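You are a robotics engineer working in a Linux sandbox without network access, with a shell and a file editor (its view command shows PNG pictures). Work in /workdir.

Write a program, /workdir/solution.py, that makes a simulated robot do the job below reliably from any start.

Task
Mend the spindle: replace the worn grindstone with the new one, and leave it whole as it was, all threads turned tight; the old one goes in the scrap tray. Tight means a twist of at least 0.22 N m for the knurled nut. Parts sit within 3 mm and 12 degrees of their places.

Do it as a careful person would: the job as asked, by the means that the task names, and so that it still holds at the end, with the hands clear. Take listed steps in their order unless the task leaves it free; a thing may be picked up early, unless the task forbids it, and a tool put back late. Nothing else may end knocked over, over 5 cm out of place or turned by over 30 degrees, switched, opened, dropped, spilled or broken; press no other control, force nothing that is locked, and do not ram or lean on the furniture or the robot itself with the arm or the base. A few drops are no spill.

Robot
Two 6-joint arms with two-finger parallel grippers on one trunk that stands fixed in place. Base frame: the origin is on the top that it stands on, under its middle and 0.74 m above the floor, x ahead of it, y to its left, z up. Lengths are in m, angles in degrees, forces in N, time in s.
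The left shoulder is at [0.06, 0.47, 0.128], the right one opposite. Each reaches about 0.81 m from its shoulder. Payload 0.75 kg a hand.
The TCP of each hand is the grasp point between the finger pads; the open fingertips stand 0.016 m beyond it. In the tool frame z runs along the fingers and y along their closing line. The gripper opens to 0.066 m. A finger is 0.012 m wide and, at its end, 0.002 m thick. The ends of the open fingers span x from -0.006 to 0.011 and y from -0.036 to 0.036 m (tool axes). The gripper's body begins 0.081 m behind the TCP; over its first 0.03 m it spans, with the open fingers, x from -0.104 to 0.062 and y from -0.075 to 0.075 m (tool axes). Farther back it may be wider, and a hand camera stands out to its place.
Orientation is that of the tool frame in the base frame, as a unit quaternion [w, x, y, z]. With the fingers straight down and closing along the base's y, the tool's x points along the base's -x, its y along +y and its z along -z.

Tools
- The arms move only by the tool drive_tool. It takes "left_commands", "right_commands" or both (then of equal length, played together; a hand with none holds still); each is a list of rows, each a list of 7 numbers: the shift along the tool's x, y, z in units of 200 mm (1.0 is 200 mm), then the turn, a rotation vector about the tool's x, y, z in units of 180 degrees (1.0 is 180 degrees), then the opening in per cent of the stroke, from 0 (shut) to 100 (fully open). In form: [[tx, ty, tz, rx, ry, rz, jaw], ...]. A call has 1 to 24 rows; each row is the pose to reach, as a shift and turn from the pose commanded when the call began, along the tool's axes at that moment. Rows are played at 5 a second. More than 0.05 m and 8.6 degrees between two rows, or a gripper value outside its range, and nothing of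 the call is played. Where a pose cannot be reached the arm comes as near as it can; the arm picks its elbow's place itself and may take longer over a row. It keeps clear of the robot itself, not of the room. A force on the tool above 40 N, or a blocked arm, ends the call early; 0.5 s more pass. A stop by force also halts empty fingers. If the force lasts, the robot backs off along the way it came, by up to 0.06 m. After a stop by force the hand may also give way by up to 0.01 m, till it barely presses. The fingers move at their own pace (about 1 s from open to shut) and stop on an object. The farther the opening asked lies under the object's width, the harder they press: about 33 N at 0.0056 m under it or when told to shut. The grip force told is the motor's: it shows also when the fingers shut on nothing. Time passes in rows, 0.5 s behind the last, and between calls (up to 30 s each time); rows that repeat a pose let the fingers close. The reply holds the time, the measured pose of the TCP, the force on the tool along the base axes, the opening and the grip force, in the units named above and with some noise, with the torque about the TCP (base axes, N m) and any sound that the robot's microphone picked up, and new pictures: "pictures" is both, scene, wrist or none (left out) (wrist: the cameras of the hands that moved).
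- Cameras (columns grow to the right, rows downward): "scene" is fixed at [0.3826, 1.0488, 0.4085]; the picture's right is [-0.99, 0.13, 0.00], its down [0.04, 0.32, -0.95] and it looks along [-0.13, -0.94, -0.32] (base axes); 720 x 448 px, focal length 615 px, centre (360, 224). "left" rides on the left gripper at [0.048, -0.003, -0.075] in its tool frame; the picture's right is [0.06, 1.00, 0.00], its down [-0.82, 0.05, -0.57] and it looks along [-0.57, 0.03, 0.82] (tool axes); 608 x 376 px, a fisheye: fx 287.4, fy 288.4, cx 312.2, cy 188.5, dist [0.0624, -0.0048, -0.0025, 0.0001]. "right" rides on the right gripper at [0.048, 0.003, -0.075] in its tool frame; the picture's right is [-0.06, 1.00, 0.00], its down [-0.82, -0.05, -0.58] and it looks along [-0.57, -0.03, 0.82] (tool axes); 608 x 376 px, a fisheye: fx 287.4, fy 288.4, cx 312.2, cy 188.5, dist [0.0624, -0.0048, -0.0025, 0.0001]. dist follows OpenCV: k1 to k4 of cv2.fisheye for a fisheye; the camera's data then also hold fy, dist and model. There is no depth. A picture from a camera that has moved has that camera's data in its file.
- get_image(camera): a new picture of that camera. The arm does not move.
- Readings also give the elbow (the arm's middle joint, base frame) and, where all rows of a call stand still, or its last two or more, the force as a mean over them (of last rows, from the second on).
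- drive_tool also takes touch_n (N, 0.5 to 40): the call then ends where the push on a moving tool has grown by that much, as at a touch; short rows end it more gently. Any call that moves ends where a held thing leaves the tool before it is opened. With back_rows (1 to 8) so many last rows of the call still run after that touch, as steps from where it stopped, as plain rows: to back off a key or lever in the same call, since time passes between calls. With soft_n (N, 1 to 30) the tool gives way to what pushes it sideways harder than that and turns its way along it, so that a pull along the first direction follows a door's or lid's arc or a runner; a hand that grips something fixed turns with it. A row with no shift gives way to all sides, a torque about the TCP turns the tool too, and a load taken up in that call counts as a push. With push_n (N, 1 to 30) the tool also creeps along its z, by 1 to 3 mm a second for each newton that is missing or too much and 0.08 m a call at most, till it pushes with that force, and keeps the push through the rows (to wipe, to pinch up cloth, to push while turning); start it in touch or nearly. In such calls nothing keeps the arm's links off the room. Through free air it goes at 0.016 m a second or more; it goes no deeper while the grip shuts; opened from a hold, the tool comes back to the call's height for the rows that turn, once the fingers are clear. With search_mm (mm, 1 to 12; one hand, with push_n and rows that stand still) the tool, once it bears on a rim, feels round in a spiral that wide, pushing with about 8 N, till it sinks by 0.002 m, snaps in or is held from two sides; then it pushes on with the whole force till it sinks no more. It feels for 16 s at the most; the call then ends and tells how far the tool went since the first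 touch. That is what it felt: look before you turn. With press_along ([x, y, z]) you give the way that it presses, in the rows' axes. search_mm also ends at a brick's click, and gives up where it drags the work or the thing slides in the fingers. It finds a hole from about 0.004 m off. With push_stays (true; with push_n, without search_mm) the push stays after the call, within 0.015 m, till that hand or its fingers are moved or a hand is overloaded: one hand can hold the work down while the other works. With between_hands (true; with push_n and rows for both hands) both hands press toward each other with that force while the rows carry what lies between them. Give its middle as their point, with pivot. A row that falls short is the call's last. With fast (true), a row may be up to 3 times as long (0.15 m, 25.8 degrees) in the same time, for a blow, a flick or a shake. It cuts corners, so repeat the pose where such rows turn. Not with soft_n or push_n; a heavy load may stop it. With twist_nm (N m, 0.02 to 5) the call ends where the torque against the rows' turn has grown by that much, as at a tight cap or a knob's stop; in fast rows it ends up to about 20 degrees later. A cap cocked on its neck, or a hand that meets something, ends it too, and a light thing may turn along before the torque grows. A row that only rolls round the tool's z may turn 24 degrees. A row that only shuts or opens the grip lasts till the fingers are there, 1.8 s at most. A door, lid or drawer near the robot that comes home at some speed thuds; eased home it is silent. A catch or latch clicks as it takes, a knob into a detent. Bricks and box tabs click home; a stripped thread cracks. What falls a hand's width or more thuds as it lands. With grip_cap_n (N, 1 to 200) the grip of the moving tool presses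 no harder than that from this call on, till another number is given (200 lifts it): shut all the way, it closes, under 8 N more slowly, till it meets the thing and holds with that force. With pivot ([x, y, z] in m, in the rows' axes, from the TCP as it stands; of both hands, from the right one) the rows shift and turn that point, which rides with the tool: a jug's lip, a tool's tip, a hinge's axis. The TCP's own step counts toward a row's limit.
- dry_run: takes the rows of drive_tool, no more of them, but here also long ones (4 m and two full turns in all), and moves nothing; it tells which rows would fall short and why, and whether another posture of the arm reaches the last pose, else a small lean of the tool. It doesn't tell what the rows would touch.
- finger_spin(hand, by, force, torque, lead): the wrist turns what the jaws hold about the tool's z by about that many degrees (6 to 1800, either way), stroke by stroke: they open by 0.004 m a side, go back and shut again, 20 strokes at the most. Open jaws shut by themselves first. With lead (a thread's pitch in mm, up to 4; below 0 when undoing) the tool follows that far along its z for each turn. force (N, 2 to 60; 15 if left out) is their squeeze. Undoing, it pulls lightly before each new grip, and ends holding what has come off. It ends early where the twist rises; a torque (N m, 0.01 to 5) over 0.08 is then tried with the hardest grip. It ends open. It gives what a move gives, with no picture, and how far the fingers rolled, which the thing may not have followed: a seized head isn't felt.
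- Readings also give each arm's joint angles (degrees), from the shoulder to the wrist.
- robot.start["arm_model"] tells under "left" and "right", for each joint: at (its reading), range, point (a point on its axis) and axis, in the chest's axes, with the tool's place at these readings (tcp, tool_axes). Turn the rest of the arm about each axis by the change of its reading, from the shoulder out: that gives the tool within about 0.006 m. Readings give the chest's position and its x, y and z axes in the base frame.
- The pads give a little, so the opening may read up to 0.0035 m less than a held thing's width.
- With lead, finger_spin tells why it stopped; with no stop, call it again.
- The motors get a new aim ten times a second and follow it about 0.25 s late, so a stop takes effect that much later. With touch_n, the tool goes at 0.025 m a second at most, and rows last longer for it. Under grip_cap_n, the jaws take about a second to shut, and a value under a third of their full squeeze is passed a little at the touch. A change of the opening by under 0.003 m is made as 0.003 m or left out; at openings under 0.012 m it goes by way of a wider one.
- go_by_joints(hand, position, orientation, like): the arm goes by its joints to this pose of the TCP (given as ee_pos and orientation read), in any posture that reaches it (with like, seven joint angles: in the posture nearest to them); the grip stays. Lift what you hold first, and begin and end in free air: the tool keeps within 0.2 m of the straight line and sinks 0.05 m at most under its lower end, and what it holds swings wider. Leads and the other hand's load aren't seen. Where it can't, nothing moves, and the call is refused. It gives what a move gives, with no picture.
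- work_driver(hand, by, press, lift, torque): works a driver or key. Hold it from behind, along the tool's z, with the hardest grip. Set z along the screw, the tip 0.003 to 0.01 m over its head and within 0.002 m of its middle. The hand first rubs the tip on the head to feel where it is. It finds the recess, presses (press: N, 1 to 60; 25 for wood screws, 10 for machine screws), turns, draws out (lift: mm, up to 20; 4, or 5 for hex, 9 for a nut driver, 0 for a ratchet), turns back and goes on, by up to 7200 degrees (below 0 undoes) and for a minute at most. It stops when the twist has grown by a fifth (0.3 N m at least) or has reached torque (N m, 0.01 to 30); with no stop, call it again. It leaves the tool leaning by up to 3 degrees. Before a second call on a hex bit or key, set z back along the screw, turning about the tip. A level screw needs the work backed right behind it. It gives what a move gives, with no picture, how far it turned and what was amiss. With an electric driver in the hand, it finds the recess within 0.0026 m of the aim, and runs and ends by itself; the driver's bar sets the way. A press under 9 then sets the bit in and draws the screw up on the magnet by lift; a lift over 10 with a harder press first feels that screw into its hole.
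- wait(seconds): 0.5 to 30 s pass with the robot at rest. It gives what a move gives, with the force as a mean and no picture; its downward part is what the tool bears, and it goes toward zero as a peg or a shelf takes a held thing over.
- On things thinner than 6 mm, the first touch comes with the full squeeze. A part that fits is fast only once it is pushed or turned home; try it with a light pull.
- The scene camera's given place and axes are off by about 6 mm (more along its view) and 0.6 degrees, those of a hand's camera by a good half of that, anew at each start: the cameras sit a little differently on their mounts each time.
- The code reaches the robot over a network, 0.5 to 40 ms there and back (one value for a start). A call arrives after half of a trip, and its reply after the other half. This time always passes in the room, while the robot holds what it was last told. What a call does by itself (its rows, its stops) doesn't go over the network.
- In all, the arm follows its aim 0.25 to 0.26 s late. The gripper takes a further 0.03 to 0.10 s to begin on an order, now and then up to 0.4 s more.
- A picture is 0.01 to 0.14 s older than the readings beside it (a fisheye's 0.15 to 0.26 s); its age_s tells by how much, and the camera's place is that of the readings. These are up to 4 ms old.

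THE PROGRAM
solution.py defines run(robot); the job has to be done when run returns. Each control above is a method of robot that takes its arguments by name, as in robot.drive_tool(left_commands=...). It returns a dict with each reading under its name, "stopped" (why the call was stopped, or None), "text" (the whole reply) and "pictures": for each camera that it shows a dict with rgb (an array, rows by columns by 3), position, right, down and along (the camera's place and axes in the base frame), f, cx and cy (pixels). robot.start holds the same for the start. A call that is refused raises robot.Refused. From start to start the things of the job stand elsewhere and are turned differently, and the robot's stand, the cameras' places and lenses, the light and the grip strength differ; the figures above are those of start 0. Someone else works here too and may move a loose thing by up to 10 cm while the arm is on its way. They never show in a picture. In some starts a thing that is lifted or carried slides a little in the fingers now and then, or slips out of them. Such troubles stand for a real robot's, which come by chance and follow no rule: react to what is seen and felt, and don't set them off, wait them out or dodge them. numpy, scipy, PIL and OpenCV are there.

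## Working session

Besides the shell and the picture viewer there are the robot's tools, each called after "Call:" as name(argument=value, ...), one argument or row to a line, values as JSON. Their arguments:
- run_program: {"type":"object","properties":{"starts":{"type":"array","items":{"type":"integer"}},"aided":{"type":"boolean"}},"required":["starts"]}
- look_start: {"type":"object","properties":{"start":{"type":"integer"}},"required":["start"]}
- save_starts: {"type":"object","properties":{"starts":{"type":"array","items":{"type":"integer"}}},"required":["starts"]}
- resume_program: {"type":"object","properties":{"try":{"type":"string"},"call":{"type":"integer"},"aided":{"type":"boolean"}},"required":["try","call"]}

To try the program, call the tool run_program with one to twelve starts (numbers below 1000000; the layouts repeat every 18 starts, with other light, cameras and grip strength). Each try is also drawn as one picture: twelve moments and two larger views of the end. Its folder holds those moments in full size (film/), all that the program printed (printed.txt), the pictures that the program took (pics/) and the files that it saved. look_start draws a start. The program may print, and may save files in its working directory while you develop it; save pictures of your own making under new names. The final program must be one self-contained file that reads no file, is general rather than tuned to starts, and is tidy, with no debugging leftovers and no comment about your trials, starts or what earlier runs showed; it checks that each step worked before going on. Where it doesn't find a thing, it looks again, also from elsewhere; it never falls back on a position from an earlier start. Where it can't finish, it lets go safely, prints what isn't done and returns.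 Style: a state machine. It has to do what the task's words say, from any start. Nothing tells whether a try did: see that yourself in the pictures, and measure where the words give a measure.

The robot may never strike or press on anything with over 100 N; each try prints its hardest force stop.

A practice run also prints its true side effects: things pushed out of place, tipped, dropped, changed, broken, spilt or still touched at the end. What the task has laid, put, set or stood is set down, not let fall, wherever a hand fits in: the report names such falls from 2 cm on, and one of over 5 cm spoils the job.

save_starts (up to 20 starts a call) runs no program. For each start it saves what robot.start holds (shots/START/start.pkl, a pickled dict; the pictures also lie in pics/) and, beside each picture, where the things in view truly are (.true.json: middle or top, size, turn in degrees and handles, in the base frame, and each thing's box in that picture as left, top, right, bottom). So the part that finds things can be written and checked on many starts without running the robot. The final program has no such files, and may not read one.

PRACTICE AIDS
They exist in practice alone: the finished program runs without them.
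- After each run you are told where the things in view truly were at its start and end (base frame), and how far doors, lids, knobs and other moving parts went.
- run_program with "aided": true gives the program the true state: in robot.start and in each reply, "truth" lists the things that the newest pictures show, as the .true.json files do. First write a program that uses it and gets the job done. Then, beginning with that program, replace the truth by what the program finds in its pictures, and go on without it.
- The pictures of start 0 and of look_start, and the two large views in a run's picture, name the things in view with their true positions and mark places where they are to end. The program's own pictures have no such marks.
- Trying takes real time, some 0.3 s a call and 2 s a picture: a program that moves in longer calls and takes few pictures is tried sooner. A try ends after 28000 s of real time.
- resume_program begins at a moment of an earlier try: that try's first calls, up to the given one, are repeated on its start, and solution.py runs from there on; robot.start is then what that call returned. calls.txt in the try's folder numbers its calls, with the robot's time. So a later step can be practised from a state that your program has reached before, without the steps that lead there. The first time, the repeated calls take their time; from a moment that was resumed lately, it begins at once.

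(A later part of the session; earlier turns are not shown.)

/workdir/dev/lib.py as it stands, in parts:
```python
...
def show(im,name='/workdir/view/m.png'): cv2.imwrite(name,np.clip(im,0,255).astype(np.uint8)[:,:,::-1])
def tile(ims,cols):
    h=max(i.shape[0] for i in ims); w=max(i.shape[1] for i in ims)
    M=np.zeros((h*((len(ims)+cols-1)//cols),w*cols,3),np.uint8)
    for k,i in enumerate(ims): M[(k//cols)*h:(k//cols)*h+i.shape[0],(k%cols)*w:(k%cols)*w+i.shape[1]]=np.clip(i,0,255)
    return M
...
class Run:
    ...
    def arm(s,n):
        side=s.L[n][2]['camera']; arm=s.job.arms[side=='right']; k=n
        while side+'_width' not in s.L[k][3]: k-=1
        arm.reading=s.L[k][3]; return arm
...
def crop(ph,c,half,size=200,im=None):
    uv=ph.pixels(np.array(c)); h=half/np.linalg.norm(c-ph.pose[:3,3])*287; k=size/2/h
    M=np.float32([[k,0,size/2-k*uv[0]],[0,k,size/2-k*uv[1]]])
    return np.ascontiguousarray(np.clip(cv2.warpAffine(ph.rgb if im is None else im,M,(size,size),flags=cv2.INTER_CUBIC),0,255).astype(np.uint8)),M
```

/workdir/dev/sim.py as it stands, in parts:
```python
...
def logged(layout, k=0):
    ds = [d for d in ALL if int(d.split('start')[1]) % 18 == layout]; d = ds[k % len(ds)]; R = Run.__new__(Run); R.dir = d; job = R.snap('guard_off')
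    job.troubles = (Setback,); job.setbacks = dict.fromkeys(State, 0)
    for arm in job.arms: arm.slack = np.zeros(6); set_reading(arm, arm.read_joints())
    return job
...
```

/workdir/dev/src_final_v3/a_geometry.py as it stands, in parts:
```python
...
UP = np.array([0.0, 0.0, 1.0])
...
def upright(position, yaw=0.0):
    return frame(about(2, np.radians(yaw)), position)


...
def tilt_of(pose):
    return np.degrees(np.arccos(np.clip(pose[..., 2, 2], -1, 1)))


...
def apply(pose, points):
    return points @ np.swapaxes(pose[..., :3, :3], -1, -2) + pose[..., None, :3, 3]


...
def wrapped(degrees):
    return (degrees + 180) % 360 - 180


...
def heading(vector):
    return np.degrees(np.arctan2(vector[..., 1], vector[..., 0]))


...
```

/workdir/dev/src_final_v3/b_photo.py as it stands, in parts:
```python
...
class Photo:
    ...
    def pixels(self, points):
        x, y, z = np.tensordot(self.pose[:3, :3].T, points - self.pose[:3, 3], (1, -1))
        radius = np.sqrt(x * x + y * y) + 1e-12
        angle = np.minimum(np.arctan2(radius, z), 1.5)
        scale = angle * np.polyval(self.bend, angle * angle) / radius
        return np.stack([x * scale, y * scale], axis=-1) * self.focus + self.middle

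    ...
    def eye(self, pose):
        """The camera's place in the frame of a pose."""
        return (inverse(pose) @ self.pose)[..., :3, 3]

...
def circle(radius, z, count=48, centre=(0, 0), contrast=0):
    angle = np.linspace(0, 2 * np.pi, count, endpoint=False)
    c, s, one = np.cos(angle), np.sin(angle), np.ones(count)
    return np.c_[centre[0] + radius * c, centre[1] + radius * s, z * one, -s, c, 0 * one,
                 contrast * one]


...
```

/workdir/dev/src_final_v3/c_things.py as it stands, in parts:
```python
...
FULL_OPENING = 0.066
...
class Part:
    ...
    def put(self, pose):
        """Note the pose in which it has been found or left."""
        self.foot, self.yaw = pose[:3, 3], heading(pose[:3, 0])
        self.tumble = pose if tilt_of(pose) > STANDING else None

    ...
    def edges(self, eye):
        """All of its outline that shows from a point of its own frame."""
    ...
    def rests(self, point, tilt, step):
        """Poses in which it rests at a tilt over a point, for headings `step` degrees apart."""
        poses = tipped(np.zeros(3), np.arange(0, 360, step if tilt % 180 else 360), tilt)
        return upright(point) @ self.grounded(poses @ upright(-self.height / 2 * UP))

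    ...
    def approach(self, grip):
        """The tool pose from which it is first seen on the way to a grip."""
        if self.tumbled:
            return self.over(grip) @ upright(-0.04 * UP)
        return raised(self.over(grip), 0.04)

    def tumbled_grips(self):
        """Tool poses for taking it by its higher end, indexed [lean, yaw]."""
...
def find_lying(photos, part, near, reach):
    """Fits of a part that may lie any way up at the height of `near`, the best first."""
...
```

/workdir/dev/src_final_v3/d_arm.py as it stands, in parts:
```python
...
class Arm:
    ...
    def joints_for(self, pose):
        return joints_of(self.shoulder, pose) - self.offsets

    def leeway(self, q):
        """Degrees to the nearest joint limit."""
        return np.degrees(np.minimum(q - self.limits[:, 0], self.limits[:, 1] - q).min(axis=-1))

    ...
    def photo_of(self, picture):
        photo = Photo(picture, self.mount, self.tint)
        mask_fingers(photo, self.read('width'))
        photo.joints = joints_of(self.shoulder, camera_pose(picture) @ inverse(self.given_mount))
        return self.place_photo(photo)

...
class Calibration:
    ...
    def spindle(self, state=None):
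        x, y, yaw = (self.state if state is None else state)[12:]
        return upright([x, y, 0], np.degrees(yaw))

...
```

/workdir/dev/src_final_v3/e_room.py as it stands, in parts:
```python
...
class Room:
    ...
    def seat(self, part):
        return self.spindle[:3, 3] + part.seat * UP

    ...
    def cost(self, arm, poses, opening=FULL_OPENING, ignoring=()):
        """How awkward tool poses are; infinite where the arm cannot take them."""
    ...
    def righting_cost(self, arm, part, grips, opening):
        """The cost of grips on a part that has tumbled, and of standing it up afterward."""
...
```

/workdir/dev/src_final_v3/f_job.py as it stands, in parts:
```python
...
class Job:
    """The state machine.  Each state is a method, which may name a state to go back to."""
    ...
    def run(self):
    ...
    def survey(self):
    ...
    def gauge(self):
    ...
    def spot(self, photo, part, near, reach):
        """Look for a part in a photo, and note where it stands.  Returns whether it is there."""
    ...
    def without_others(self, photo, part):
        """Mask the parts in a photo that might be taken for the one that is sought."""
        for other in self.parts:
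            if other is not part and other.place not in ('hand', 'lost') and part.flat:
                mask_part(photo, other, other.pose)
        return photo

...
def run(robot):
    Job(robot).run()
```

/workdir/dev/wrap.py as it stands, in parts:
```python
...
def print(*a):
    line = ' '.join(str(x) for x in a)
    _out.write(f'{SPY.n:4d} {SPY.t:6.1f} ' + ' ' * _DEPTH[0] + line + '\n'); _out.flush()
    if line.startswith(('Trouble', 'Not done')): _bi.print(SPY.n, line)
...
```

View /tmp/a.png

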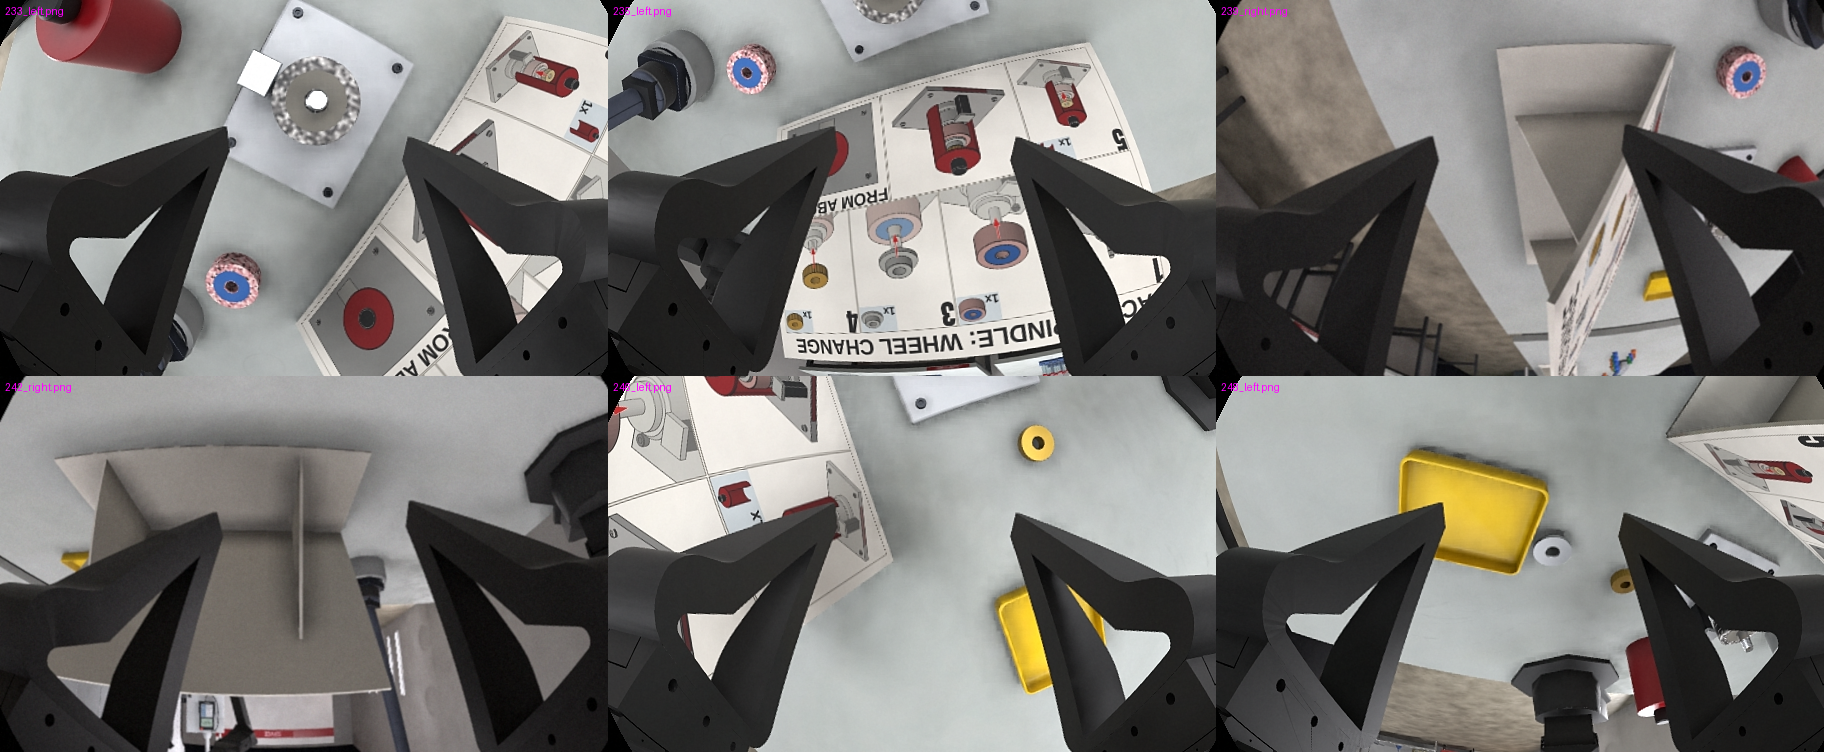

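View /tmp/b.png

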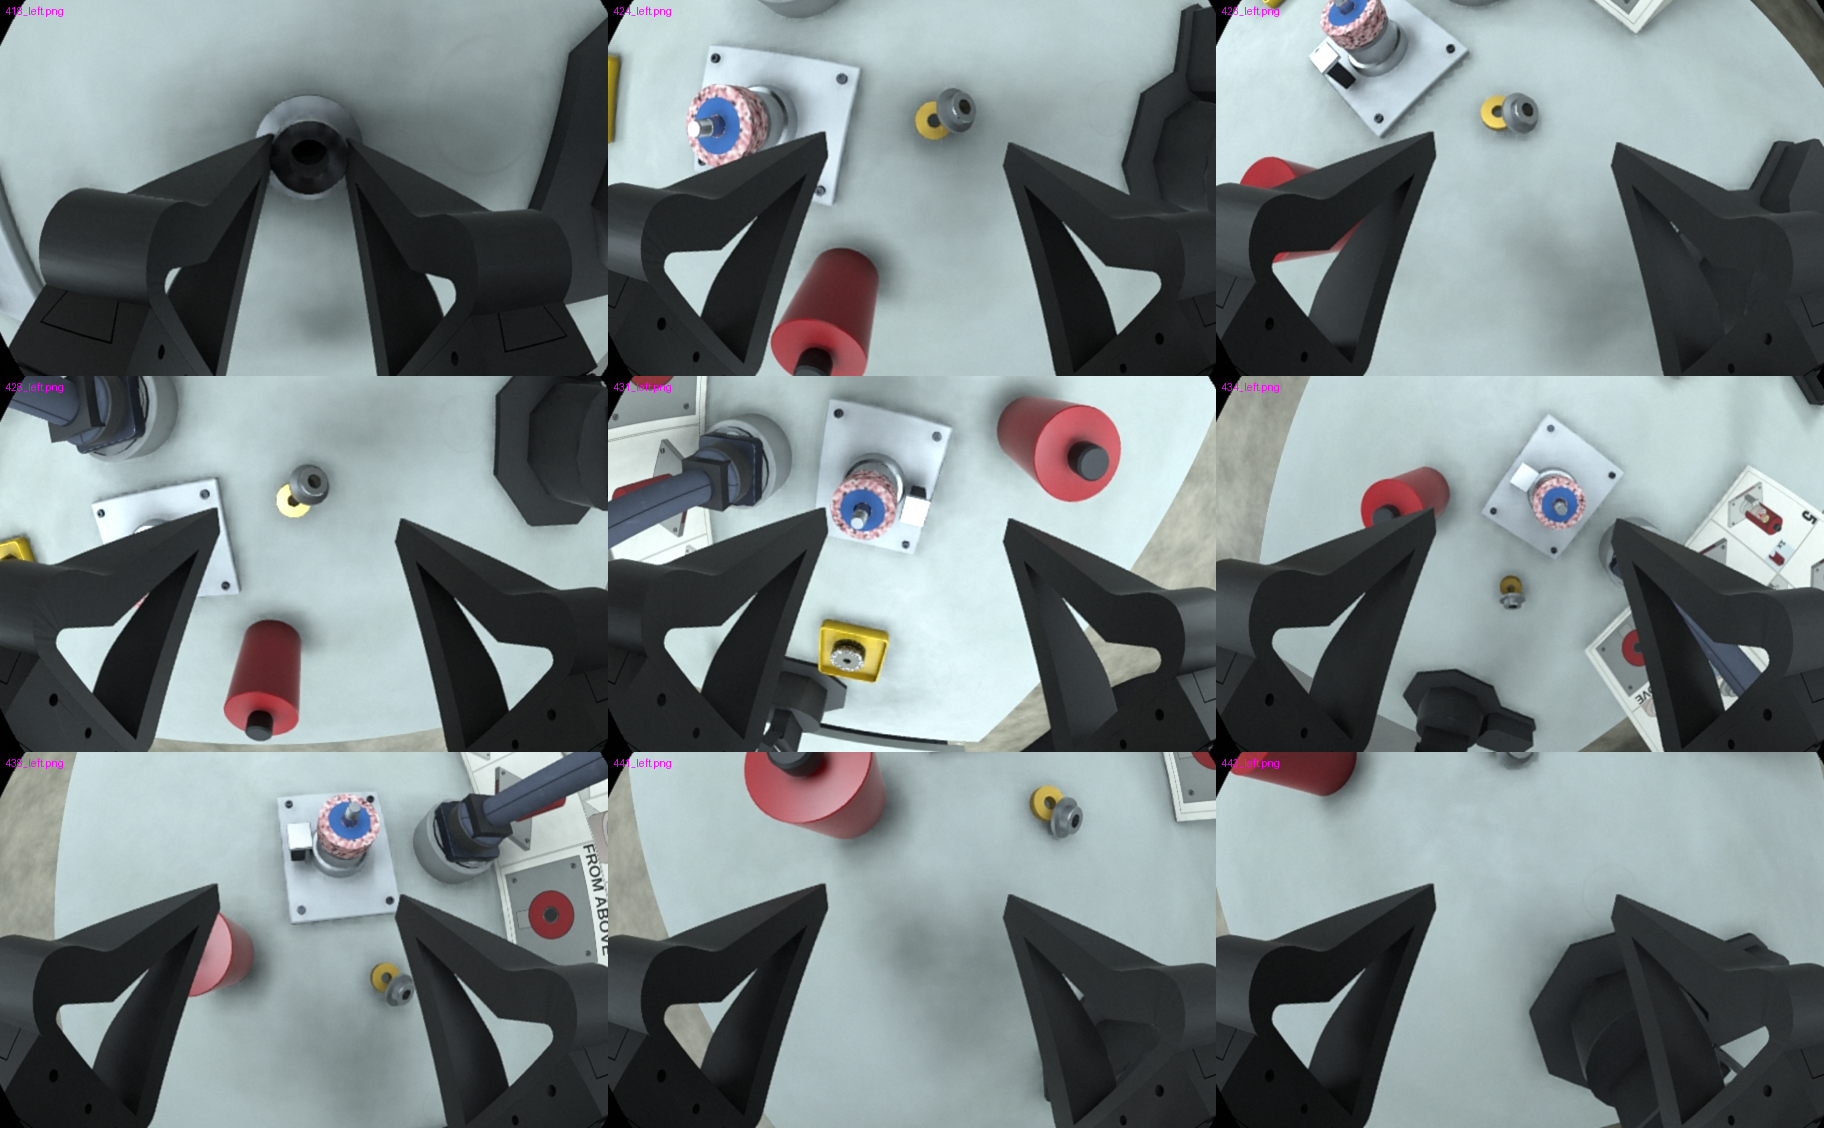

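```bash
cd /workdir/dev; sed -n 140,516p src/c_things.py
```

```text
            return self.pose @ self.grip(np.zeros(3), YAWS, leans)
        over = tipped(self.height * UP, 0, 180)
        return self.pose @ over @ self.grip(np.zeros(3), YAWS, leans, self.height - 0.003)


def spindle_parts():
    """The stack from the bottom up, and the new stone."""
    circles = (0.029, 0.0201, 0.0067)
    stone = dict(tiers=((0.029, 0, 0.025),), rings=tuple((r, 0.025) for r in circles), steps=(),
                 under=tuple((r, 0) for r in circles), bite=0.018, opening=FULL_OPENING,
                 seat=COLUMN_TOP, tilts=(0, 20, 45, 65, 90))
    return (Part('worn stone', colour=None, surfaces=('speckled',), faintest=0.12, **stone),
            Part('flange', tiers=((0.02, 0, 0.0047), (0.0135, 0.0047, 0.014)),
                 rings=((0.02, 0.0045), (0.0135, 0.0133), (0.0066, 0.014)),
                 steps=((0.0135, 0.0057),), under=((0.02, 0), (0.0066, 0)), colour=None,
                 surfaces=(), bite=0.007, opening=0.036, seat=0.086,
                 tilts=(0, 25, 50, 130, 155, 180), topple=60),
            Part('nut', tiers=((0.012, 0, 0.0035), (0.0167, 0.0035, 0.014)),
                 rings=((0.0167, 0.014), (0.0063, 0.014)), steps=(),
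                 under=((0.0167, 0.0035), (0.012, 0.0035), (0.012, 0), (0.0063, 0)),
                 colour=('yellow', 0.012, 0.014), surfaces=('yellow', 'yellow'), bite=0.01,
                 opening=0.048, seat=0.1, tilts=(0, 25, 50, 90, 130, 155, 180)),
            Part('guard', tiers=((0.038, 0, 0.112), (0.013, 0.112, 0.135)),
                 rings=((0.0385, 0.1112), (0.013, 0.1336)), steps=((0.013, 0.1172),),
                 under=((0.038, 0),), colour=('red', 0.028, 0.115), surfaces=('red', 'black'),
                 bite=0.0145, opening=0.048, seat=PLATE_TOP, tilts=(0, 25, 50, 68, 80, 90),
                 topple=8),
            Part('new stone', colour=('blue', 0.015, 0.025), surfaces=('pink',), place='lost',
                 **stone))


def finger_corners(width, side):
    """Corners of a finger's end in the tool frame, from its back round the tip to its pad."""
    y = width / 2 + 0.0003
    return np.array([[0.013, y + 0.008, -0.005], [0.0081, y + 0.0016, FINGERTIP],
                     [0.0081, y, FINGERTIP], [-0.002, y, FINGERTIP],
                     [-0.0055, y, -0.005]]) * [1, side, 1]


def finger_outline():
    edges = []
    for side in (-1, 1):
        corners = finger_corners(FULL_OPENING, side)[::side]
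        for a, b in (corners[0:2], corners[3:5], corners[1:3] if side < 0 else corners[2:4]):
            edges.append(segment(a + (b - a) / 10, b - (b - a) / 10, 14, contrast=1))
    return np.vstack(edges)


def mask_fingers(photo, width):
    """Mark the fingers in a photo whose pose is given in the tool frame."""
    height, breadth = photo.free.shape
    for side in (-1, 1):
        corners = finger_corners(width, side)
        corners[[0, 4]] += 2 * (corners[[0, 4]] - corners[[1, 3]])
        edge = photo.pixels(corners)
        border = 0 if side < 0 else breadth
        shape = np.int32(np.r_[edge, [[edge[4, 0], height], [border, height],
                                      [border, min(edge[0, 1], edge[1, 1] + 15)]]])
        cv2.fillPoly(photo.free, [shape], 0)
        cv2.polylines(photo.free, [shape], True, 0, 7)


def mask_part(photo, part, pose):
    shape = cv2.convexHull(np.int32(photo.pixels(apply(pose, part.hull()))))
    cv2.fillPoly(photo.free, [shape], 0)
    cv2.polylines(photo.free, [shape], True, 0, 15)


def unhidden(outline, eye, tiers):
    """The points of an outline that no cylinder (radius, bottom, top) on its axis hides."""
    points = outline[:, :3]
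    sight = eye - points
    nearest = -(points * sight)[:, :2].sum(axis=1) / (sight[:, :2] ** 2).sum(axis=1)
    hidden, own = np.zeros(len(points), bool), distance(points, [0, 0])
    for radius, bottom, top in tiers:
        levels = np.c_[[bottom + 0.0015, top - 0.0015]]
        enter, leave = np.sort((levels - points[:, 2]) / sight[:, 2], axis=0)
        share = np.clip(nearest, np.maximum(enter, 0), leave)
        passing = distance(points + share[:, None] * sight, [0, 0])
        hidden |= (leave > 0) & (passing < np.clip(own - 1e-5, radius - 1e-5, radius + 0.001))
    return outline[~hidden]


def ring_map(photo, points, cell, radii):
    """How well circles of these radii round each point of a level grid lie on edges."""
    pixels = photo.pixels(points)
    across, down = slopes(blur(sample(photo.rgb, pixels), 0.9))
    floor = (2 * photo.grain) ** 2
    weight = photo.shows(pixels) / ((across ** 2 + down ** 2).sum(axis=2) + floor)
    directions = ((across + 1j * down) ** 2).sum(axis=2) * weight
    maps = []
    for radius in radii:
        x, y, _ = np.moveaxis(grid(*[span(radius + 3 * cell, cell)] * 2), -1, 0)
        band = np.exp(-0.5 * ((np.hypot(x, y) - radius) / max(0.7 * cell, 0.02 * radius)) ** 2)
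        kernel = np.complex64(band / band.sum() * np.exp(-2j * np.arctan2(y, x)))
        maps.append(fftconvolve(directions, kernel, 'same').real)
    return maps


def shows_colour(photo, part, poses):
    """Share of the visible top that has the part's colour, or none if the part has none."""
    name, radius, height = part.colour or (None, 0.8 * part.rings[1][0], part.height)
    pixels = photo.pixels(apply(poses, circle(radius, height, 16)[:, :3]))
    rgb, shown = sample(photo.rgb, pixels), photo.shows(pixels)
    if name:
        share = colour_share(rgb, name)
    else:
        share = np.min([1 - colour_share(rgb, other) for other in ('red', 'blue')], axis=0)
    return (share * shown).sum(axis=-1) / np.maximum(shown.sum(axis=-1), 8)


def part_guesses(photo, part, near, reach, count=4):
    """Likely poses of a part that stands at the height of `near`, the best first."""
    cell = np.clip(photo.pixel_size(near + part.height * UP), 0.0006, 0.0014)
    offsets = span(reach + part.radius, cell)
    feet = grid(offsets, offsets) + near
    maps = []
    for height in {z for _, z in part.rings}:
        maps += ring_map(photo, feet + height * UP, cell, [r for r, z in part.rings if z == height])
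    score = np.exp(np.log(np.maximum(maps, 0.03)).mean(axis=0)).astype(np.float32)
    peaks = (score == cv2.dilate(score, np.ones((9, 9)))) & (score > 0.07)
    peaks &= distance(feet, near) <= reach
    if not peaks.any():
        return []
    poses = upright(feet[peaks])
    score = score[peaks] * shows_colour(photo, part, poses)
    return [(score[k], poses[k]) for k in np.argsort(-score)[:count] if score[k] > 0.05]


def fit_part(photo, part, pose, cov, search=0):
    """Refine the pose of a part, with `cov` for its top.  Returns it and a quality up to 1."""
    shaft = ((SHAFT_RADIUS, 0, SHAFT_TOP - pose[2, 3]),) if part.place == 'spindle' else ()
    outline = unhidden(part.outline(), photo.eye(pose), part.tiers + shaft)
    outline[:, 2] -= part.height
    top = upright(part.height * UP)
    fit = align(photo, outline, pose @ top, cov, search)
    pose = fit.pose @ inverse(top)
    radii = np.linalg.norm(outline[:, :2], axis=1)
    weakest = min(fit.quality(np.isclose(radii, radius)) for radius, _ in part.rings)
    colour = min(1, 2 * shows_colour(photo, part, pose[None])[0])
    return pose, colour * min(1, 2 * fit.shown.mean()) * (2 * fit.quality() + weakest) / 3


def surface_map(photo, surface):
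    """1 where a photo shows a kind of surface, -1 where not, and 0 where it shows nothing."""
    grey = photo.rgb.mean(axis=2)
    if surface == 'speckled':
        high, low = (morphed(grey, way, 9) for way in (cv2.MORPH_CLOSE, cv2.MORPH_OPEN))
        share = np.clip(((high - low) / (high + 10) - 0.08) / 0.12, 0, 1) * photo.free
    elif surface == 'black':
        share = np.clip((0.6 - grey / np.median(grey)) / 0.15, 0, 1)
        share -= colour_share(photo.rgb, 'red') * (share - 0.5)
    else:
        colours = ('pink', 'blue') if surface == 'pink' else (surface,)
        share = np.max([colour_share(blur(photo.rgb, 1.2), colour) for colour in colours], axis=0)
    share = morphed(morphed(share, cv2.MORPH_CLOSE, 9), cv2.MORPH_OPEN, 7)
    return (2 * share - 1) * photo.free


def covering(photo, part, pose, point, cell, windows):
    """Shift a pose till its silhouette covers most of maps of the level round a point.

    There is a map for each of the part's tiers.  Returns the cover and the pose."""
    eye, size, play = photo.pose[:3, 3], len(windows[0]), 14
    sight = apply(pose, part.hull()) - eye
    shadow = eye + sight * (point - eye)[2] / sight[:, 2:]
    corners = np.int32(np.round((shadow - shadow.mean(axis=0))[:, :2] / cell)) + size // 2 - play
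    cover = 0
    for window, rims in zip(windows, np.split(corners, len(part.tiers))):
        shape = np.zeros((size - 2 * play,) * 2, np.float32)
        cv2.fillConvexPoly(shape, cv2.convexHull(rims), 1)
        cover = cover + cv2.matchTemplate(window, shape, cv2.TM_CCORR)
    _, best, _, (x, y) = cv2.minMaxLoc(cover)
    shift = point - shadow.mean(axis=0) + cell * np.array([x - play, y - play, 0])
    return best, upright(shift) @ pose


def patch_guesses(photo, part, near, reach):
    """Poses in which a part would cover a patch of its surface, at each of its likely tilts."""
    size = np.cbrt(part.radius ** 2 * part.height)
    cell, half = size / 16, int(28 + 12 * part.height / size)
    points = grid(*[span(reach + half * cell, cell)] * 2, 0.7 * part.radius) + near
    maps = [sample(surface_map(photo, surface), photo.pixels(points), cv2.BORDER_CONSTANT)
            for surface in part.surfaces]
    patches = blur(np.maximum(maps[0], 0), 10) - blur(np.maximum(maps[0], 0), 24)
    patches[distance(points, near) > reach] = 0
    peaks = np.argwhere((patches == cv2.dilate(patches, np.ones((25, 25)))) & (patches > 0.15))
    for y, x in sorted(peaks.tolist(), key=lambda peak: -patches[tuple(peak)])[:3]:
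        windows = [cv2.getRectSubPix(each, (2 * half + 1,) * 2, (x, y)) for each in maps]
        for tilt in part.tilts:
            rests = part.rests(points[y, x] - 0.7 * part.radius * UP, tilt, 10)
            found = [covering(photo, part, pose, points[y, x], cell, windows) for pose in rests]
            covers = np.array([cover for cover, _ in found])
            turns = (np.arange(len(found)) - covers.argmax()) / len(found)
            for k in {covers.argmax(), np.argmax(covers * (np.cos(2 * np.pi * turns) < 0))}:
                if covers[k] > 100:
                    yield found[k][1]


def fit_lying(photos, part, pose, cov, search=8):
    """Refine any pose of a part in some photos.  Returns it, a quality, and a weight of proof."""
    middle, fits = upright(part.height / 2 * UP), []
    for photo in photos * 2:
        outline = part.edges(photo.eye(pose))
        if not len(outline):
            return pose, 0, -np.inf
        outline[:, 2] -= part.height / 2
        fits.append(align(photo, outline, pose @ middle, cov, search))
        pose = fits[-1].pose @ inverse(middle)
        if len(photos) > 1:
            cov = fits[-1].cov + spread([1.5, 1.5, 0.1], 0.003)
    match, shown = (np.concatenate(values) for values in
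                    zip(*[(fit.match, fit.shown) for fit in fits[len(photos):]]))
    quality = match.sum() / max(shown.sum(), 0.7 * len(shown))
    return pose, quality, match.sum() - 0.4 * shown.sum()


def find_lying(photos, part, near, reach):
    """Fits of a part that may lie any way up at the height of `near`, the best first."""
    tilts = [tilt for tilt in part.tilts if tilt == 0 or (part.flat and abs(tilt - 90) > 35)]
    guesses = []
    for photo in photos:
        for _, pose in part_guesses(photo, part, near, reach, 2):
            guesses += [rest for tilt in tilts for rest in part.rests(pose[:3, 3], tilt, 90)]
        if part.surfaces:
            guesses += patch_guesses(photo, part, near, reach)
    fits = [fit_lying(photos, part, pose, spread([7, 7, 0.1], 0.005)) for pose in guesses]
    return sorted(fits, key=lambda fit: -fit[2])


def guard_fit(photo, guard, foot, yaws):
    """For each yaw: how well the guard's open side then agrees with the red of its wall."""
    wall = np.array([circle(guard.radius, z, 240)[:, :3] for z in (0.012, 0.024, 0.036)])
    sight = photo.pose[:2, 3] - foot[:2] - wall[0, :, :2]
    facing = (sight * wall[0, :, :2]).sum(axis=1) / np.linalg.norm(sight, axis=1) / guard.radius
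    pixels = photo.pixels(wall + foot)
    red = (2 * sample(colour_share(photo.rgb, 'red'), pixels) - 1) * photo.shows(pixels)
    is_open = abs(wrapped(heading(wall[0]) - np.c_[yaws] + 90)) < GUARD_GAP
    return np.where(is_open, -0.5, 0.5) @ (red.mean(axis=0) * np.maximum(facing - 0.2, 0))


def red_patches(picture):
    """Where a picture shows red, with a margin."""
    return morphed(colour_share(blur(picture['rgb'], 0.8), 'red'), cv2.MORPH_DILATE, 7)


def stray_red(picture, known, guard):
    """The area of red in a picture that is neither known nor where the guard is thought to be."""
    photo = Photo(picture, camera_pose(picture))
    mask_part(photo, guard, guard.pose)
    stray = morphed(colour_share(photo.rgb, 'red') * photo.free * (1 - known), cv2.MORPH_OPEN, 5)
    return stray.sum() * photo.pixel_size(guard.middle) ** 2


def sides(corners, count):
    """The outlines of a polygon's sides, short of its corners."""
    ends = zip(corners, np.roll(corners, -1, axis=0))
    return [segment(a + (b - a) / 16, b - (b - a) / 16, count) for a, b in ends]


def spindle_outline(photo, pose, guard):
    """What a camera sees of the edges of the spindle's plate and its guard."""
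    eye = photo.eye(pose)
    edges = [circle(0.0045, 0.0135, 12, screw, contrast=1) for screw in SCREW_PLACE * CORNERS]
    edges += [side for side in sides(np.c_[PLATE_HALF * CORNERS, np.full(4, PLATE_TOP)], 24)
              if np.cross(side[0, 3:6], eye - side[0, :3])[2] > -0.0035]
    edges.append(guard.outline() + [0, 0, guard.seat, 0, 0, 0, 0])
    return unhidden(np.vstack(edges), eye, np.add(guard.tiers, [0, 0, guard.seat]))


def plate_guess(photo, axis):
    """The pose of the plate, but for half a turn, from the place of its axis."""
    cell = 0.0015
    offsets = span(0.125, cell)
    pixels = photo.pixels(grid(offsets, offsets, PLATE_TOP) + axis)
    shown = photo.shows(pixels)
    grey = np.log(sample(photo.rgb, pixels).mean(axis=2) + 20)
    spots = np.clip(blur(grey, 5) - blur(grey, 1.5), 0, 0.4) * shown
    edges = [blur(np.tanh(abs(slope) * 30) * shown, 1) for slope in slopes(blur(grey, 1))]
    shifts = grid(span(0.012, cell), span(0.012, cell)).reshape(-1, 3)
    screws, corners = (np.c_[half * CORNERS, np.zeros(4)] for half in (SCREW_PLACE, PLATE_HALF))
    rim = np.vstack(sides(corners, 12))
    best = (-1, None)
    for yaw in range(0, 180, 2):
        poses = upright(shifts, yaw)
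        at_screws, at_rim = (apply(poses, p[:, :3])[..., :2] / cell + len(offsets) // 2
                             for p in (screws, rim))
        way = abs(rim[:, 3:6] @ poses[0, :3, :3].T)
        on_edge = sample(edges[0], at_rim) * way[:, 1] + sample(edges[1], at_rim) * way[:, 0]
        score = sample(spots, at_screws).sum(axis=1) + on_edge.mean(axis=1)
        if score.max() > best[0]:
            best = score.max(), upright(axis + shifts[score.argmax()], yaw)
    return best[1]


def find_tray(photo, near, reach):
    """The tray's pose, and the share of it that was seen."""
    cell = 0.002 + reach / 150
    offsets = span(reach + 0.09, cell)
    points = grid(offsets + near[0], offsets + near[1], TRAY_RIM - 0.004)
    pixels = photo.pixels(points)
    yellow = sample(colour_share(photo.rgb, 'yellow'), pixels)
    evidence = (2 * yellow - 1) * photo.shows(pixels)
    patch = grid(span(0.09, cell), span(0.09, cell))
    aside = 0.1 * distance(points, near) + (distance(points, near) > reach)
    best = (None, -1)
    for yaw in range(0, 180, 6):
        inside = (abs(patch @ about(2, np.radians(yaw)))[..., :2] < TRAY_HALF).all(axis=2)
        score = fftconvolve(evidence, np.float32(inside / inside.sum()), 'same')
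        k = np.unravel_index(np.argmax(score - aside), score.shape)
        if score[k] > best[1]:
            best = upright(points[k] * [1, 1, 0], yaw), score[k]
    return best


def print_map(photo, known):
    """1 where a photo shows print on bright paper, -1 where not, 0 over the known things."""
    shown = photo.free.copy()
    for points in known:
        cv2.fillPoly(shown, [cv2.convexHull(np.int32(photo.pixels(points)))], 0)
    grey = photo.rgb.mean(axis=2)
    bright = 0.6 * np.percentile(grey[shown > 0], 75)
    ink = False
    for size, contrast in ((13, 0.07), (95, 0.3)):
        paper = np.float32(morphed(np.uint8(grey * shown), cv2.MORPH_CLOSE, size))
        ink |= (paper - grey > contrast * paper + 2 * photo.grain) & (paper > bright)
    filled = morphed(morphed(np.uint8(ink * shown), cv2.MORPH_CLOSE, 45), cv2.MORPH_OPEN, 9)
    return blur((2.0 * filled - 1) * shown, 2)


def find_leaflet(photos, spindle, known):
    """The pose of the leaflet's stand, which faces the spindle; None where none is near."""
    (half, depth), top = LEAFLET_HALF, LEAFLET_TOP
    x, z, _ = grid(np.linspace(0.015 - half, half - 0.015, 13),
                   np.linspace(0.012, top - 0.012, 8)).reshape(-1, 3).T
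    face = np.c_[x, z / LEAFLET_SLOPE - depth, z]
    around = np.r_[face[:13] - [0, 0.015, 0.012], face[::13] - [0.025, 0, 0],
                   face[12::13] + [0.025, 0, 0]]
    points = np.r_[face, around]
    weights = np.r_[np.ones(len(face)), -np.ones(len(around))] / len(face)
    maps = [print_map(photo, known) for photo in photos]

    def scores(poses):
        total, placed = np.zeros(len(poses)), apply(poses, points)
        for photo, printed in zip(photos, maps):
            eye = photo.eye(poses) - face.mean(axis=0)
            facing = np.clip(eye @ [0, -LEAFLET_SLOPE, 1] / np.linalg.norm(eye, axis=1), 0, 1)
            seen = sample(printed, photo.pixels(placed), cv2.BORDER_CONSTANT)
            total += facing * (seen @ weights)
        return total

    places = grid(span(0.6, 0.025), span(0.6, 0.025)).reshape(-1, 3)
    places = places[abs(distance(places, [0, 0]) - 0.38) < 0.22]
    poses = np.vstack([upright(places + spindle, heading(places) - 90 + turn)
                       for turn in span(48, 12)])
    for step in (0.012, 0.005):
        best = poses[np.argmax(scores(poses))]
        shifts = grid(span(3 * step, step), span(3 * step, step)).reshape(-1, 3)
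        poses = best @ np.vstack([upright(shifts, turn) for turn in span(900 * step, 300 * step)])
    score = scores(poses)
    return poses[np.argmax(score)] if score.max() > 0.3 else None


def bare_table(photos, spindle, points):
    """Which points of a grid some photo shows to be plain table top, like that at the spindle."""
    bare = np.zeros(points.shape[:2], bool)
    for photo in photos:
        pixels = photo.pixels(points)
        shade = np.log(blur(sample(photo.rgb, pixels), 0.8) + 10)
        plain = photo.shows(pixels) & (np.hypot(*slopes(shade)).max(axis=2) < 0.035)
        plain &= distance(points, photo.pose[:3, 3]) < 1.5 * photo.pose[2, 3]
        near = plain & (abs(distance(points, spindle) - 0.14) < 0.04)
        if near.sum() > 100:
            change = shade - np.median(shade[near], axis=0)
            alike = (np.ptp(change, axis=2) < 0.05) & (abs(change.mean(axis=2)) < 0.3)
            bare |= plain & alike
    return bare
```

```bash
cd /workdir/dev; cat lib.py; cat ../runs/063_start1047/pics/424_left.json; sed -n 380,396p ../runs/063_start1047/calls.txt
```

```text
"""dev helper: load the modules in dev/src into one namespace"""
import glob,sys,pickle,json,os
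sys.path.insert(0,'/workdir/dev')
for _f in sorted(glob.glob('/workdir/dev/src/*.py')): exec(compile(open(_f).read(),_f,'exec'))
np.set_printoptions(precision=4, suppress=True, linewidth=170)
def show(im,name='/workdir/view/m.png'): cv2.imwrite(name,np.clip(im,0,255).astype(np.uint8)[:,:,::-1])
def tile(ims,cols):
    h=max(i.shape[0] for i in ims); w=max(i.shape[1] for i in ims)
    M=np.zeros((h*((len(ims)+cols-1)//cols),w*cols,3),np.uint8)
    for k,i in enumerate(ims): M[(k//cols)*h:(k//cols)*h+i.shape[0],(k%cols)*w:(k%cols)*w+i.shape[1]]=np.clip(i,0,255)
    return M
def read_pose(r,side):
    q=r[side+'_orientation']; return frame(Rotation.from_quat([q[1],q[2],q[3],q[0]]).as_matrix(),np.array(r[side+'_ee_pos']))
def survey_runs():
    return dict(sorted({int(r.split('start')[1]):r for r in glob.glob('/workdir/runs/009_start*')+glob.glob('/workdir/runs/010_start*')}.items()))
def logpics(run):
    out={}; last=None
    for tag,p,R,r in pickle.load(open(run+'/log.pkl','rb')):
        if 't' in r: last=r
        for c,d in r.get('pictures',{}).items(): out[tag if c!='scene' else tag+'_scene']=(d,last,r)
    return out
def overlay(photo,outline,pose,match=None,s=3,pad=12):
    im=cv2.resize(np.clip(photo.rgb,0,255).astype(np.uint8),None,fx=s,fy=s,interpolation=cv2.INTER_CUBIC)
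    uv=photo.pixels(apply(pose,outline[:,:3]))
    for k,u in enumerate(uv): cv2.circle(im,(int(round((u[0]+.5)*s-.5)),int(round((u[1]+.5)*s-.5))),1,(0,255,0) if match is None or match[k]>.3 else (255,0,255),-1)
    a=np.clip(uv.min(0)-pad,0,[600,370]).astype(int)*s; b=np.clip(uv.max(0)+pad,8,[608,376]).astype(int)*s
    return im[a[1]:b[1],a[0]:b[0]]
class Refused(Exception): pass
class Fake:
    Refused=Refused
    def __init__(s,start): s.start=start
def load(run):
    run=glob.glob(f'/workdir/runs/{run}*')[0]; return {n:(name,st,kw,r) for n,name,st,kw,r in pickle.load(open(run+'/log.pkl','rb'))}
def pic(L,n): return next(iter(L[n][3]['pictures'].values()))
def steps(L,a,b,side='left'):
    for n in range(a,b+1):
        name,st,kw,r=L[n]
        if name!='drive_tool': print(n,name); continue
        rows=np.array(kw.get(side+'_commands',[[0]*7]))
        print(n,st[2] if len(st)>2 else '',len(rows),'cmd',np.round(rows[-1,:3]*200,1),'pos',np.round(np.array(r[side+'_ee_pos'])*1e3,1),'F',r[side+'_wrist_force'],'T',r[side+'_ft_torque'],'w',r[side+'_width'],r['stopped'] or '')
_NAMES = {'worn stone': 'worn grindstone', 'new stone': 'new grindstone', 'flange': 'clamp flange', 'nut': 'knurled nut', 'guard': 'wheel guard'}
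class Run:
    """a logged run: job from a snapshot, photos by call number"""
    def __init__(s,run,snap='guard_off'):
        s.dir=glob.glob(f'/workdir/runs/{run}*')[0]; s.L=load(run); s.job=s.snap(snap); s.name=run
        s.lines=[l for l in open(s.dir+'/out.txt') if l[:4].strip().isdigit()]
    def snap(s,name):
        class U(pickle.Unpickler):
            def persistent_load(u,i): return None if i in('robot','none') else globals()[i[2:]]
            def find_class(u,m,n): return Refused if n.endswith('Refused') else super().find_class(m,n)
        fs=sorted(glob.glob(f'{s.dir}/snap_*{name}.pkl'),key=lambda f:int(f.split('snap_')[1].split('_')[0]))
        job=U(open(fs[0],'rb')).load(); st=pickle.load(open(s.dir+'/start.pkl','rb'))
        for a in job.arms: a.tint=camera_tint(st['pictures'][a.side])
        job.room.stand=Room(job.arms,job.parts).stand
        return job
    def arm(s,n):
        side=s.L[n][2]['camera']; arm=s.job.arms[side=='right']; k=n
        while side+'_width' not in s.L[k][3]: k-=1
        arm.reading=s.L[k][3]; return arm
    def P(s,n): return s.arm(n).photo_of(pic(s.L,n))
    def truth(s,n,name):
        for k in (n+1,n):
            for t in s.L.get(k,[0,0,0,{}])[3].get('truth',[]):
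                if t['name']==_NAMES.get(name,name) and 'centre' in t: return t
    def calls(s,word):
        return [(int(l.split()[0]),l) for l in s.lines if l.split()[2:3]==[word]]
def vec(text,k=0):
    import re
    return np.array(eval(re.findall(r'\(-?[\d.]+,-?[\d.]+,-?[\d.]+\)',text)[k]))/1e3
def shots(): return pickle.load(open('/workdir/dev/tumbled.pkl','rb'))
def shot_photo(s):
    ph=Photo(s['picture'],s['pose'],s['tint']); ph.free=s['free'].astype(np.float32); return ph
def crop(ph,c,half,size=200,im=None):
    uv=ph.pixels(np.array(c)); h=half/np.linalg.norm(c-ph.pose[:3,3])*287; k=size/2/h
    M=np.float32([[k,0,size/2-k*uv[0]],[0,k,size/2-k*uv[1]]])
    return np.ascontiguousarray(np.clip(cv2.warpAffine(ph.rgb if im is None else im,M,(size,size),flags=cv2.INTER_CUBIC),0,255).astype(np.uint8)),M
{"position": [0.1278, 0.1356, 0.2678], "right": [-0.2467, 0.9678, 0.049], "down": [0.955, 0.2342, 0.182], "along": [0.1647, 0.0917, -0.9821], "f": 287.4, "cx": 312.2, "cy": 188.5, "fy": 288.4, "dist": [0.0624, -0.0048, -0.0025, 0.0001], "model": "fisheye", "age_s": 0.192}380 492.0 s get_image
381 493.6 s drive_tool
382 496.1 s drive_tool
383 497.0 s drive_tool
384 498.7 s drive_tool
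385 500.3 s drive_tool
386 500.3 s get_image
387 504.6 s drive_tool
388 504.6 s get_image
389 507.2 s drive_tool
390 507.2 s get_image
391 513.3 s drive_tool
392 513.3 s get_image
393 520.3 s drive_tool
394 521.4 s drive_tool
395 521.5 s get_image
396 526.0 s drive_tool
```

```bash
cd /workdir/dev; cat > t_1047.py <<'E'
import sim
from sim import *
for k in range(2):
  job = logged(3, k); room = job.room
  print('offs', np.round(np.degrees(job.arms[0].offsets),1), 'leaflet', room.leaflet and room.leaflet.pose[:2,3])
  job.guard.put(upright([.297,.102,0], 90)); job.guard.place='table'
  job.worn.place='tray'; job.worn.foot=np.array([.156,-.3,.004]); job.new.place='spindle'; job.new.foot=room.seat(job.new)
  job.nut.place='table'
  f = job.flange; f.place='table'
  for nut in ([.116,.152,0],[.12,.16,0]):
    job.nut.foot=np.array(nut)
    for tilt in (25,35):
      for h in (128, 128+180):
        pose = f.rests(np.array([.101,.171,0]), tilt, 1)[h]; f.put(pose)
        if abs(wrapped(heading(pose[:3,2])-128))>30: continue
        grips = f.tumbled_grips(); arm = job.arms[0]
        for opening in (FULL_OPENING, f.tight_opening, f.opening):
          ign=[f]
          c = room.righting_cost(arm, f, grips, opening)
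          c1 = room.cost(arm, grips, opening, ign); c2 = room.cost(arm, f.approach(grips), FULL_OPENING, ign); c3 = room.cost(arm, grips, opening, ign+[job.nut])
          lee = arm.leeway(arm.joints_for(grips))>1.4
          print(nut, tilt, round(heading(pose[:3,2])), np.round(f.middle,3), opening, 'best', np.round(c.min(),1), 'n', np.isfinite(c).sum(), 'reach', lee.sum(), 'grip', np.isfinite(c1).sum(), 'w/o nut', np.isfinite(c3).sum(), 'appr', np.isfinite(c2).sum(), 'both', np.isfinite(c1+c2).sum())
E
OMP_NUM_THREADS=1 python3 t_1047.py
```

```text
offs [-2.3 -0.4  0.   3.4 -2.  -0.7] leaflet [-0.1969  0.1049]
[0.116, 0.152, 0] 25 128 [0.101 0.171 0.015] 0.066 best 1.2 n 112 reach 270 grip 112 w/o nut 112 appr 151 both 112
[0.116, 0.152, 0] 25 128 [0.101 0.171 0.015] 0.052000000000000005 best 5.4 n 112 reach 270 grip 112 w/o nut 112 appr 151 both 112
[0.116, 0.152, 0] 25 128 [0.101 0.171 0.015] 0.036 best 5.6 n 112 reach 270 grip 112 w/o nut 112 appr 151 both 112
[0.116, 0.152, 0] 35 128 [0.101 0.171 0.017] 0.066 best 1.8 n 86 reach 222 grip 91 w/o nut 91 appr 131 both 86
[0.116, 0.152, 0] 35 128 [0.101 0.171 0.017] 0.052000000000000005 best 5.9 n 86 reach 222 grip 91 w/o nut 91 appr 131 both 86
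[0.116, 0.152, 0] 35 128 [0.101 0.171 0.017] 0.036 best 6.0 n 86 reach 222 grip 91 w/o nut 91 appr 131 both 86
[0.12, 0.16, 0] 25 128 [0.101 0.171 0.015] 0.066 best 1.3 n 112 reach 270 grip 112 w/o nut 112 appr 151 both 112
[0.12, 0.16, 0] 25 128 [0.101 0.171 0.015] 0.052000000000000005 best 5.4 n 112 reach 270 grip 112 w/o nut 112 appr 151 both 112
[0.12, 0.16, 0] 25 128 [0.101 0.171 0.015] 0.036 best 5.6 n 112 reach 270 grip 112 w/o nut 112 appr 151 both 112
[0.12, 0.16, 0] 35 128 [0.101 0.171 0.017] 0.066 best 1.9 n 86 reach 222 grip 91 w/o nut 91 appr 131 both 86
[0.12, 0.16, 0] 35 128 [0.101 0.171 0.017] 0.052000000000000005 best 6.0 n 86 reach 222 grip 91 w/o nut 91 appr 131 both 86
[0.12, 0.16, 0] 35 128 [0.101 0.171 0.017] 0.036 best 6.2 n 86 reach 222 grip 91 w/o nut 91 appr 131 both 86
offs [-2.4 -0.5  0.1  3.6 -1.7 -0.7] leaflet [-0.1579 -0.0041]
[0.116, 0.152, 0] 25 128 [0.101 0.171 0.015] 0.066 best 1.2 n 112 reach 270 grip 112 w/o nut 112 appr 151 both 112
[0.116, 0.152, 0] 25 128 [0.101 0.171 0.015] 0.052000000000000005 best 5.4 n 112 reach 270 grip 112 w/o nut 112 appr 151 both 112
[0.116, 0.152, 0] 25 128 [0.101 0.171 0.015] 0.036 best 5.6 n 112 reach 270 grip 112 w/o nut 112 appr 151 both 112
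[0.116, 0.152, 0] 35 128 [0.101 0.171 0.017] 0.066 best 1.8 n 86 reach 222 grip 91 w/o nut 91 appr 131 both 86
[0.116, 0.152, 0] 35 128 [0.101 0.171 0.017] 0.052000000000000005 best 5.9 n 86 reach 222 grip 91 w/o nut 91 appr 131 both 86
[0.116, 0.152, 0] 35 128 [0.101 0.171 0.017] 0.036 best 6.0 n 86 reach 222 grip 91 w/o nut 91 appr 131 both 86
[0.12, 0.16, 0] 25 128 [0.101 0.171 0.015] 0.066 best 1.3 n 112 reach 270 grip 112 w/o nut 112 appr 151 both 112
[0.12, 0.16, 0] 25 128 [0.101 0.171 0.015] 0.052000000000000005 best 5.4 n 112 reach 270 grip 112 w/o nut 112 appr 151 both 112
[0.12, 0.16, 0] 25 128 [0.101 0.171 0.015] 0.036 best 5.6 n 112 reach 270 grip 112 w/o nut 112 appr 151 both 112
[0.12, 0.16, 0] 35 128 [0.101 0.171 0.017] 0.066 best 1.9 n 86 reach 222 grip 91 w/o nut 91 appr 131 both 86
[0.12, 0.16, 0] 35 128 [0.101 0.171 0.017] 0.052000000000000005 best 6.0 n 86 reach 222 grip 91 w/o nut 91 appr 131 both 86
[0.12, 0.16, 0] 35 128 [0.101 0.171 0.017] 0.036 best 6.2 n 86 reach 222 grip 91 w/o nut 91 appr 131 both 86
```

Call:
save_starts(
  starts=[1047,1051],
)

```text
shots/1047: start.pkl, pics/000_scene.true.json, pics/000_right.true.json, pics/000_left.true.json
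shots/1051: start.pkl, pics/000_scene.true.json, pics/000_right.true.json, pics/000_left.true.json
```

```bash
cd /workdir/dev; cat > replay.py <<'E'
"""rebuild the job of an unaided try from its pictures"""
from lib import *
import lib
from PIL import Image
class Replay:
    def __init__(s, run):
        s.dir = glob.glob(f'/workdir/runs/{run}')[0]; n = int(run.split('start')[1])
        s.start = pickle.load(open(f'/workdir/shots/{n}/start.pkl', 'rb')); s.Refused = Refused
        s.files = sorted(f[:-4] for f in glob.glob(s.dir + '/pics/*.png') if not f.endswith('_scene.png') and '/000_' not in f); s.k = 0
        s.job = Job(s)
        s.job.go = lambda arm, pose: None
        s.job.survey(); s.job.gauge()
    def load(s, f):
        d = json.load(open(f + '.json')); d['rgb'] = np.array(Image.open(f + '.png').convert('RGB')); return d
    def get_image(s, camera):
        f = s.files[s.k]; s.k += 1; assert f.endswith(camera), (f, camera)
        return {'pictures': {camera: s.load(f)}}
    def P(s, n):
        f = glob.glob(f'{s.dir}/pics/{n:03d}_*.png')[0][:-4]; arm = s.job.arms[f.endswith('right')]
        return arm.photo_of(s.load(f))
E
echo ok
```

```text
ok
```

```bash
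cd /workdir/dev; cat > t_r47.py <<'E'
from replay import *
R = Replay('063_start1047'); job = R.job; room = job.room
print(room.spindle[:3,3], np.degrees(job.arms[0].offsets), room.leaflet and room.leaflet.pose[:2,3], R.k)
R.job.go = None
pickle.dump(None, open('/tmp/x.pkl','wb'))
job.guard.put(upright([.297,.102,0], 90)); job.guard.place='table'
job.worn.place='tray'; job.worn.foot=np.array([.156,-.3,.004]); job.new.place='spindle'; job.new.foot=room.seat(job.new)
job.nut.place='table'; job.nut.foot=np.array([.12,.16,0]); f = job.flange; f.place='lost'
ph = R.P(404); print('nut before', job.spot(ph, job.nut, job.nut.foot, 0.1), job.nut.foot)
ph = R.P(248); print('nut at parking (camera)', ph.pose[:3,3])
out=[]
for mask in (True, False):
    for nut in ([.12,.16,0],[.12,.14,0]):
        job.nut.foot=np.array(nut)
        g = (lambda p: job.without_others(p, f)) if mask else (lambda p: p)
        fits = find_lying([g(R.P(424))], f, np.array([.12,.16,0]), 0.2)
        print(mask, nut, [(np.round(apply(p,[f.height/2*UP])[0],3), round(tilt_of(p)), round(q,2), round(w)) for p,q,w in fits[:3]])
        photos=[g(R.P(n)) for n in (426,428)]
        fits = find_lying(photos, f, np.array([.101,.171,0]), 0.05)
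        for p,q,w in fits[:4]: print('    ', np.round(apply(p,[f.height/2*UP])[0],3), round(tilt_of(p)), round(heading(p[:3,2])), round(q,2), round(w))
        for ph in photos:
            p=fits[0][0]; im=ph.rgb*(0.6+0.4*ph.free[...,None]); c,M=crop(ph,np.array([.105,.165,.01]),0.045,300,im)
            for u in ph.pixels(apply(p,f.edges(ph.eye(p))[:,:3])): cv2.circle(c,tuple(np.int32(M@np.r_[u,1]).tolist()),1,(0,255,0),-1)
            out.append(c)
show(tile(out,4),'/tmp/a.png')
E
OMP_NUM_THREADS=1 python3 t_r47.py
```

```text
[0.1486 0.0008 0.    ] [-2.6579 -0.377   0.0218  3.8452 -2.1155 -1.4349] [-0.2163  0.1198] 13
nut before True [0.1186 0.1597 0.0001]
nut at parking (camera) [0.1069 0.1417 0.1375]
True [0.12, 0.16, 0] [(array([0.104, 0.173, 0.016]), 34, np.float64(0.65), 40), (array([0.104, 0.174, 0.012]), 27, np.float64(0.63), 38), (array([0.108, 0.17 , 0.009]), 164, np.float64(0.59), 22)]
     [0.106 0.172 0.014] 33 132 0.51 59
     [0.105 0.172 0.015] 34 133 0.5 59
     [0.105 0.172 0.015] 34 133 0.5 59
     [0.105 0.172 0.015] 34 132 0.49 57
True [0.12, 0.14, 0] [(array([0.104, 0.173, 0.016]), 33, np.float64(0.9), 67), (array([0.104, 0.173, 0.016]), 33, np.float64(0.9), 66), (array([0.104, 0.174, 0.015]), 6, np.float64(0.64), 33)]
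     [0.105 0.173 0.016] 34 130 0.86 113
     [0.105 0.173 0.016] 34 130 0.86 113
     [0.105 0.173 0.017] 35 129 0.85 112
     [0.105 0.173 0.016] 33 128 0.84 112
False [0.12, 0.16, 0] [(array([0.104, 0.173, 0.016]), 34, np.float64(0.88), 71), (array([0.104, 0.173, 0.016]), 33, np.float64(0.87), 70), (array([0.104, 0.174, 0.016]), 7, np.float64(0.68), 43)]
     [0.105 0.173 0.017] 34 130 0.82 129
     [0.105 0.173 0.017] 34 130 0.82 129
     [0.105 0.172 0.017] 33 130 0.82 128
     [0.105 0.173 0.017] 34 130 0.81 127
False [0.12, 0.14, 0] [(array([0.104, 0.173, 0.016]), 34, np.float64(0.88), 71), (array([0.104, 0.173, 0.016]), 33, np.float64(0.87), 70), (array([0.104, 0.174, 0.016]), 7, np.float64(0.68), 43)]
     [0.105 0.173 0.017] 34 130 0.82 129
     [0.105 0.173 0.017] 34 130 0.82 129
     [0.105 0.172 0.017] 33 130 0.82 128
     [0.105 0.173 0.017] 34 130 0.81 127
```

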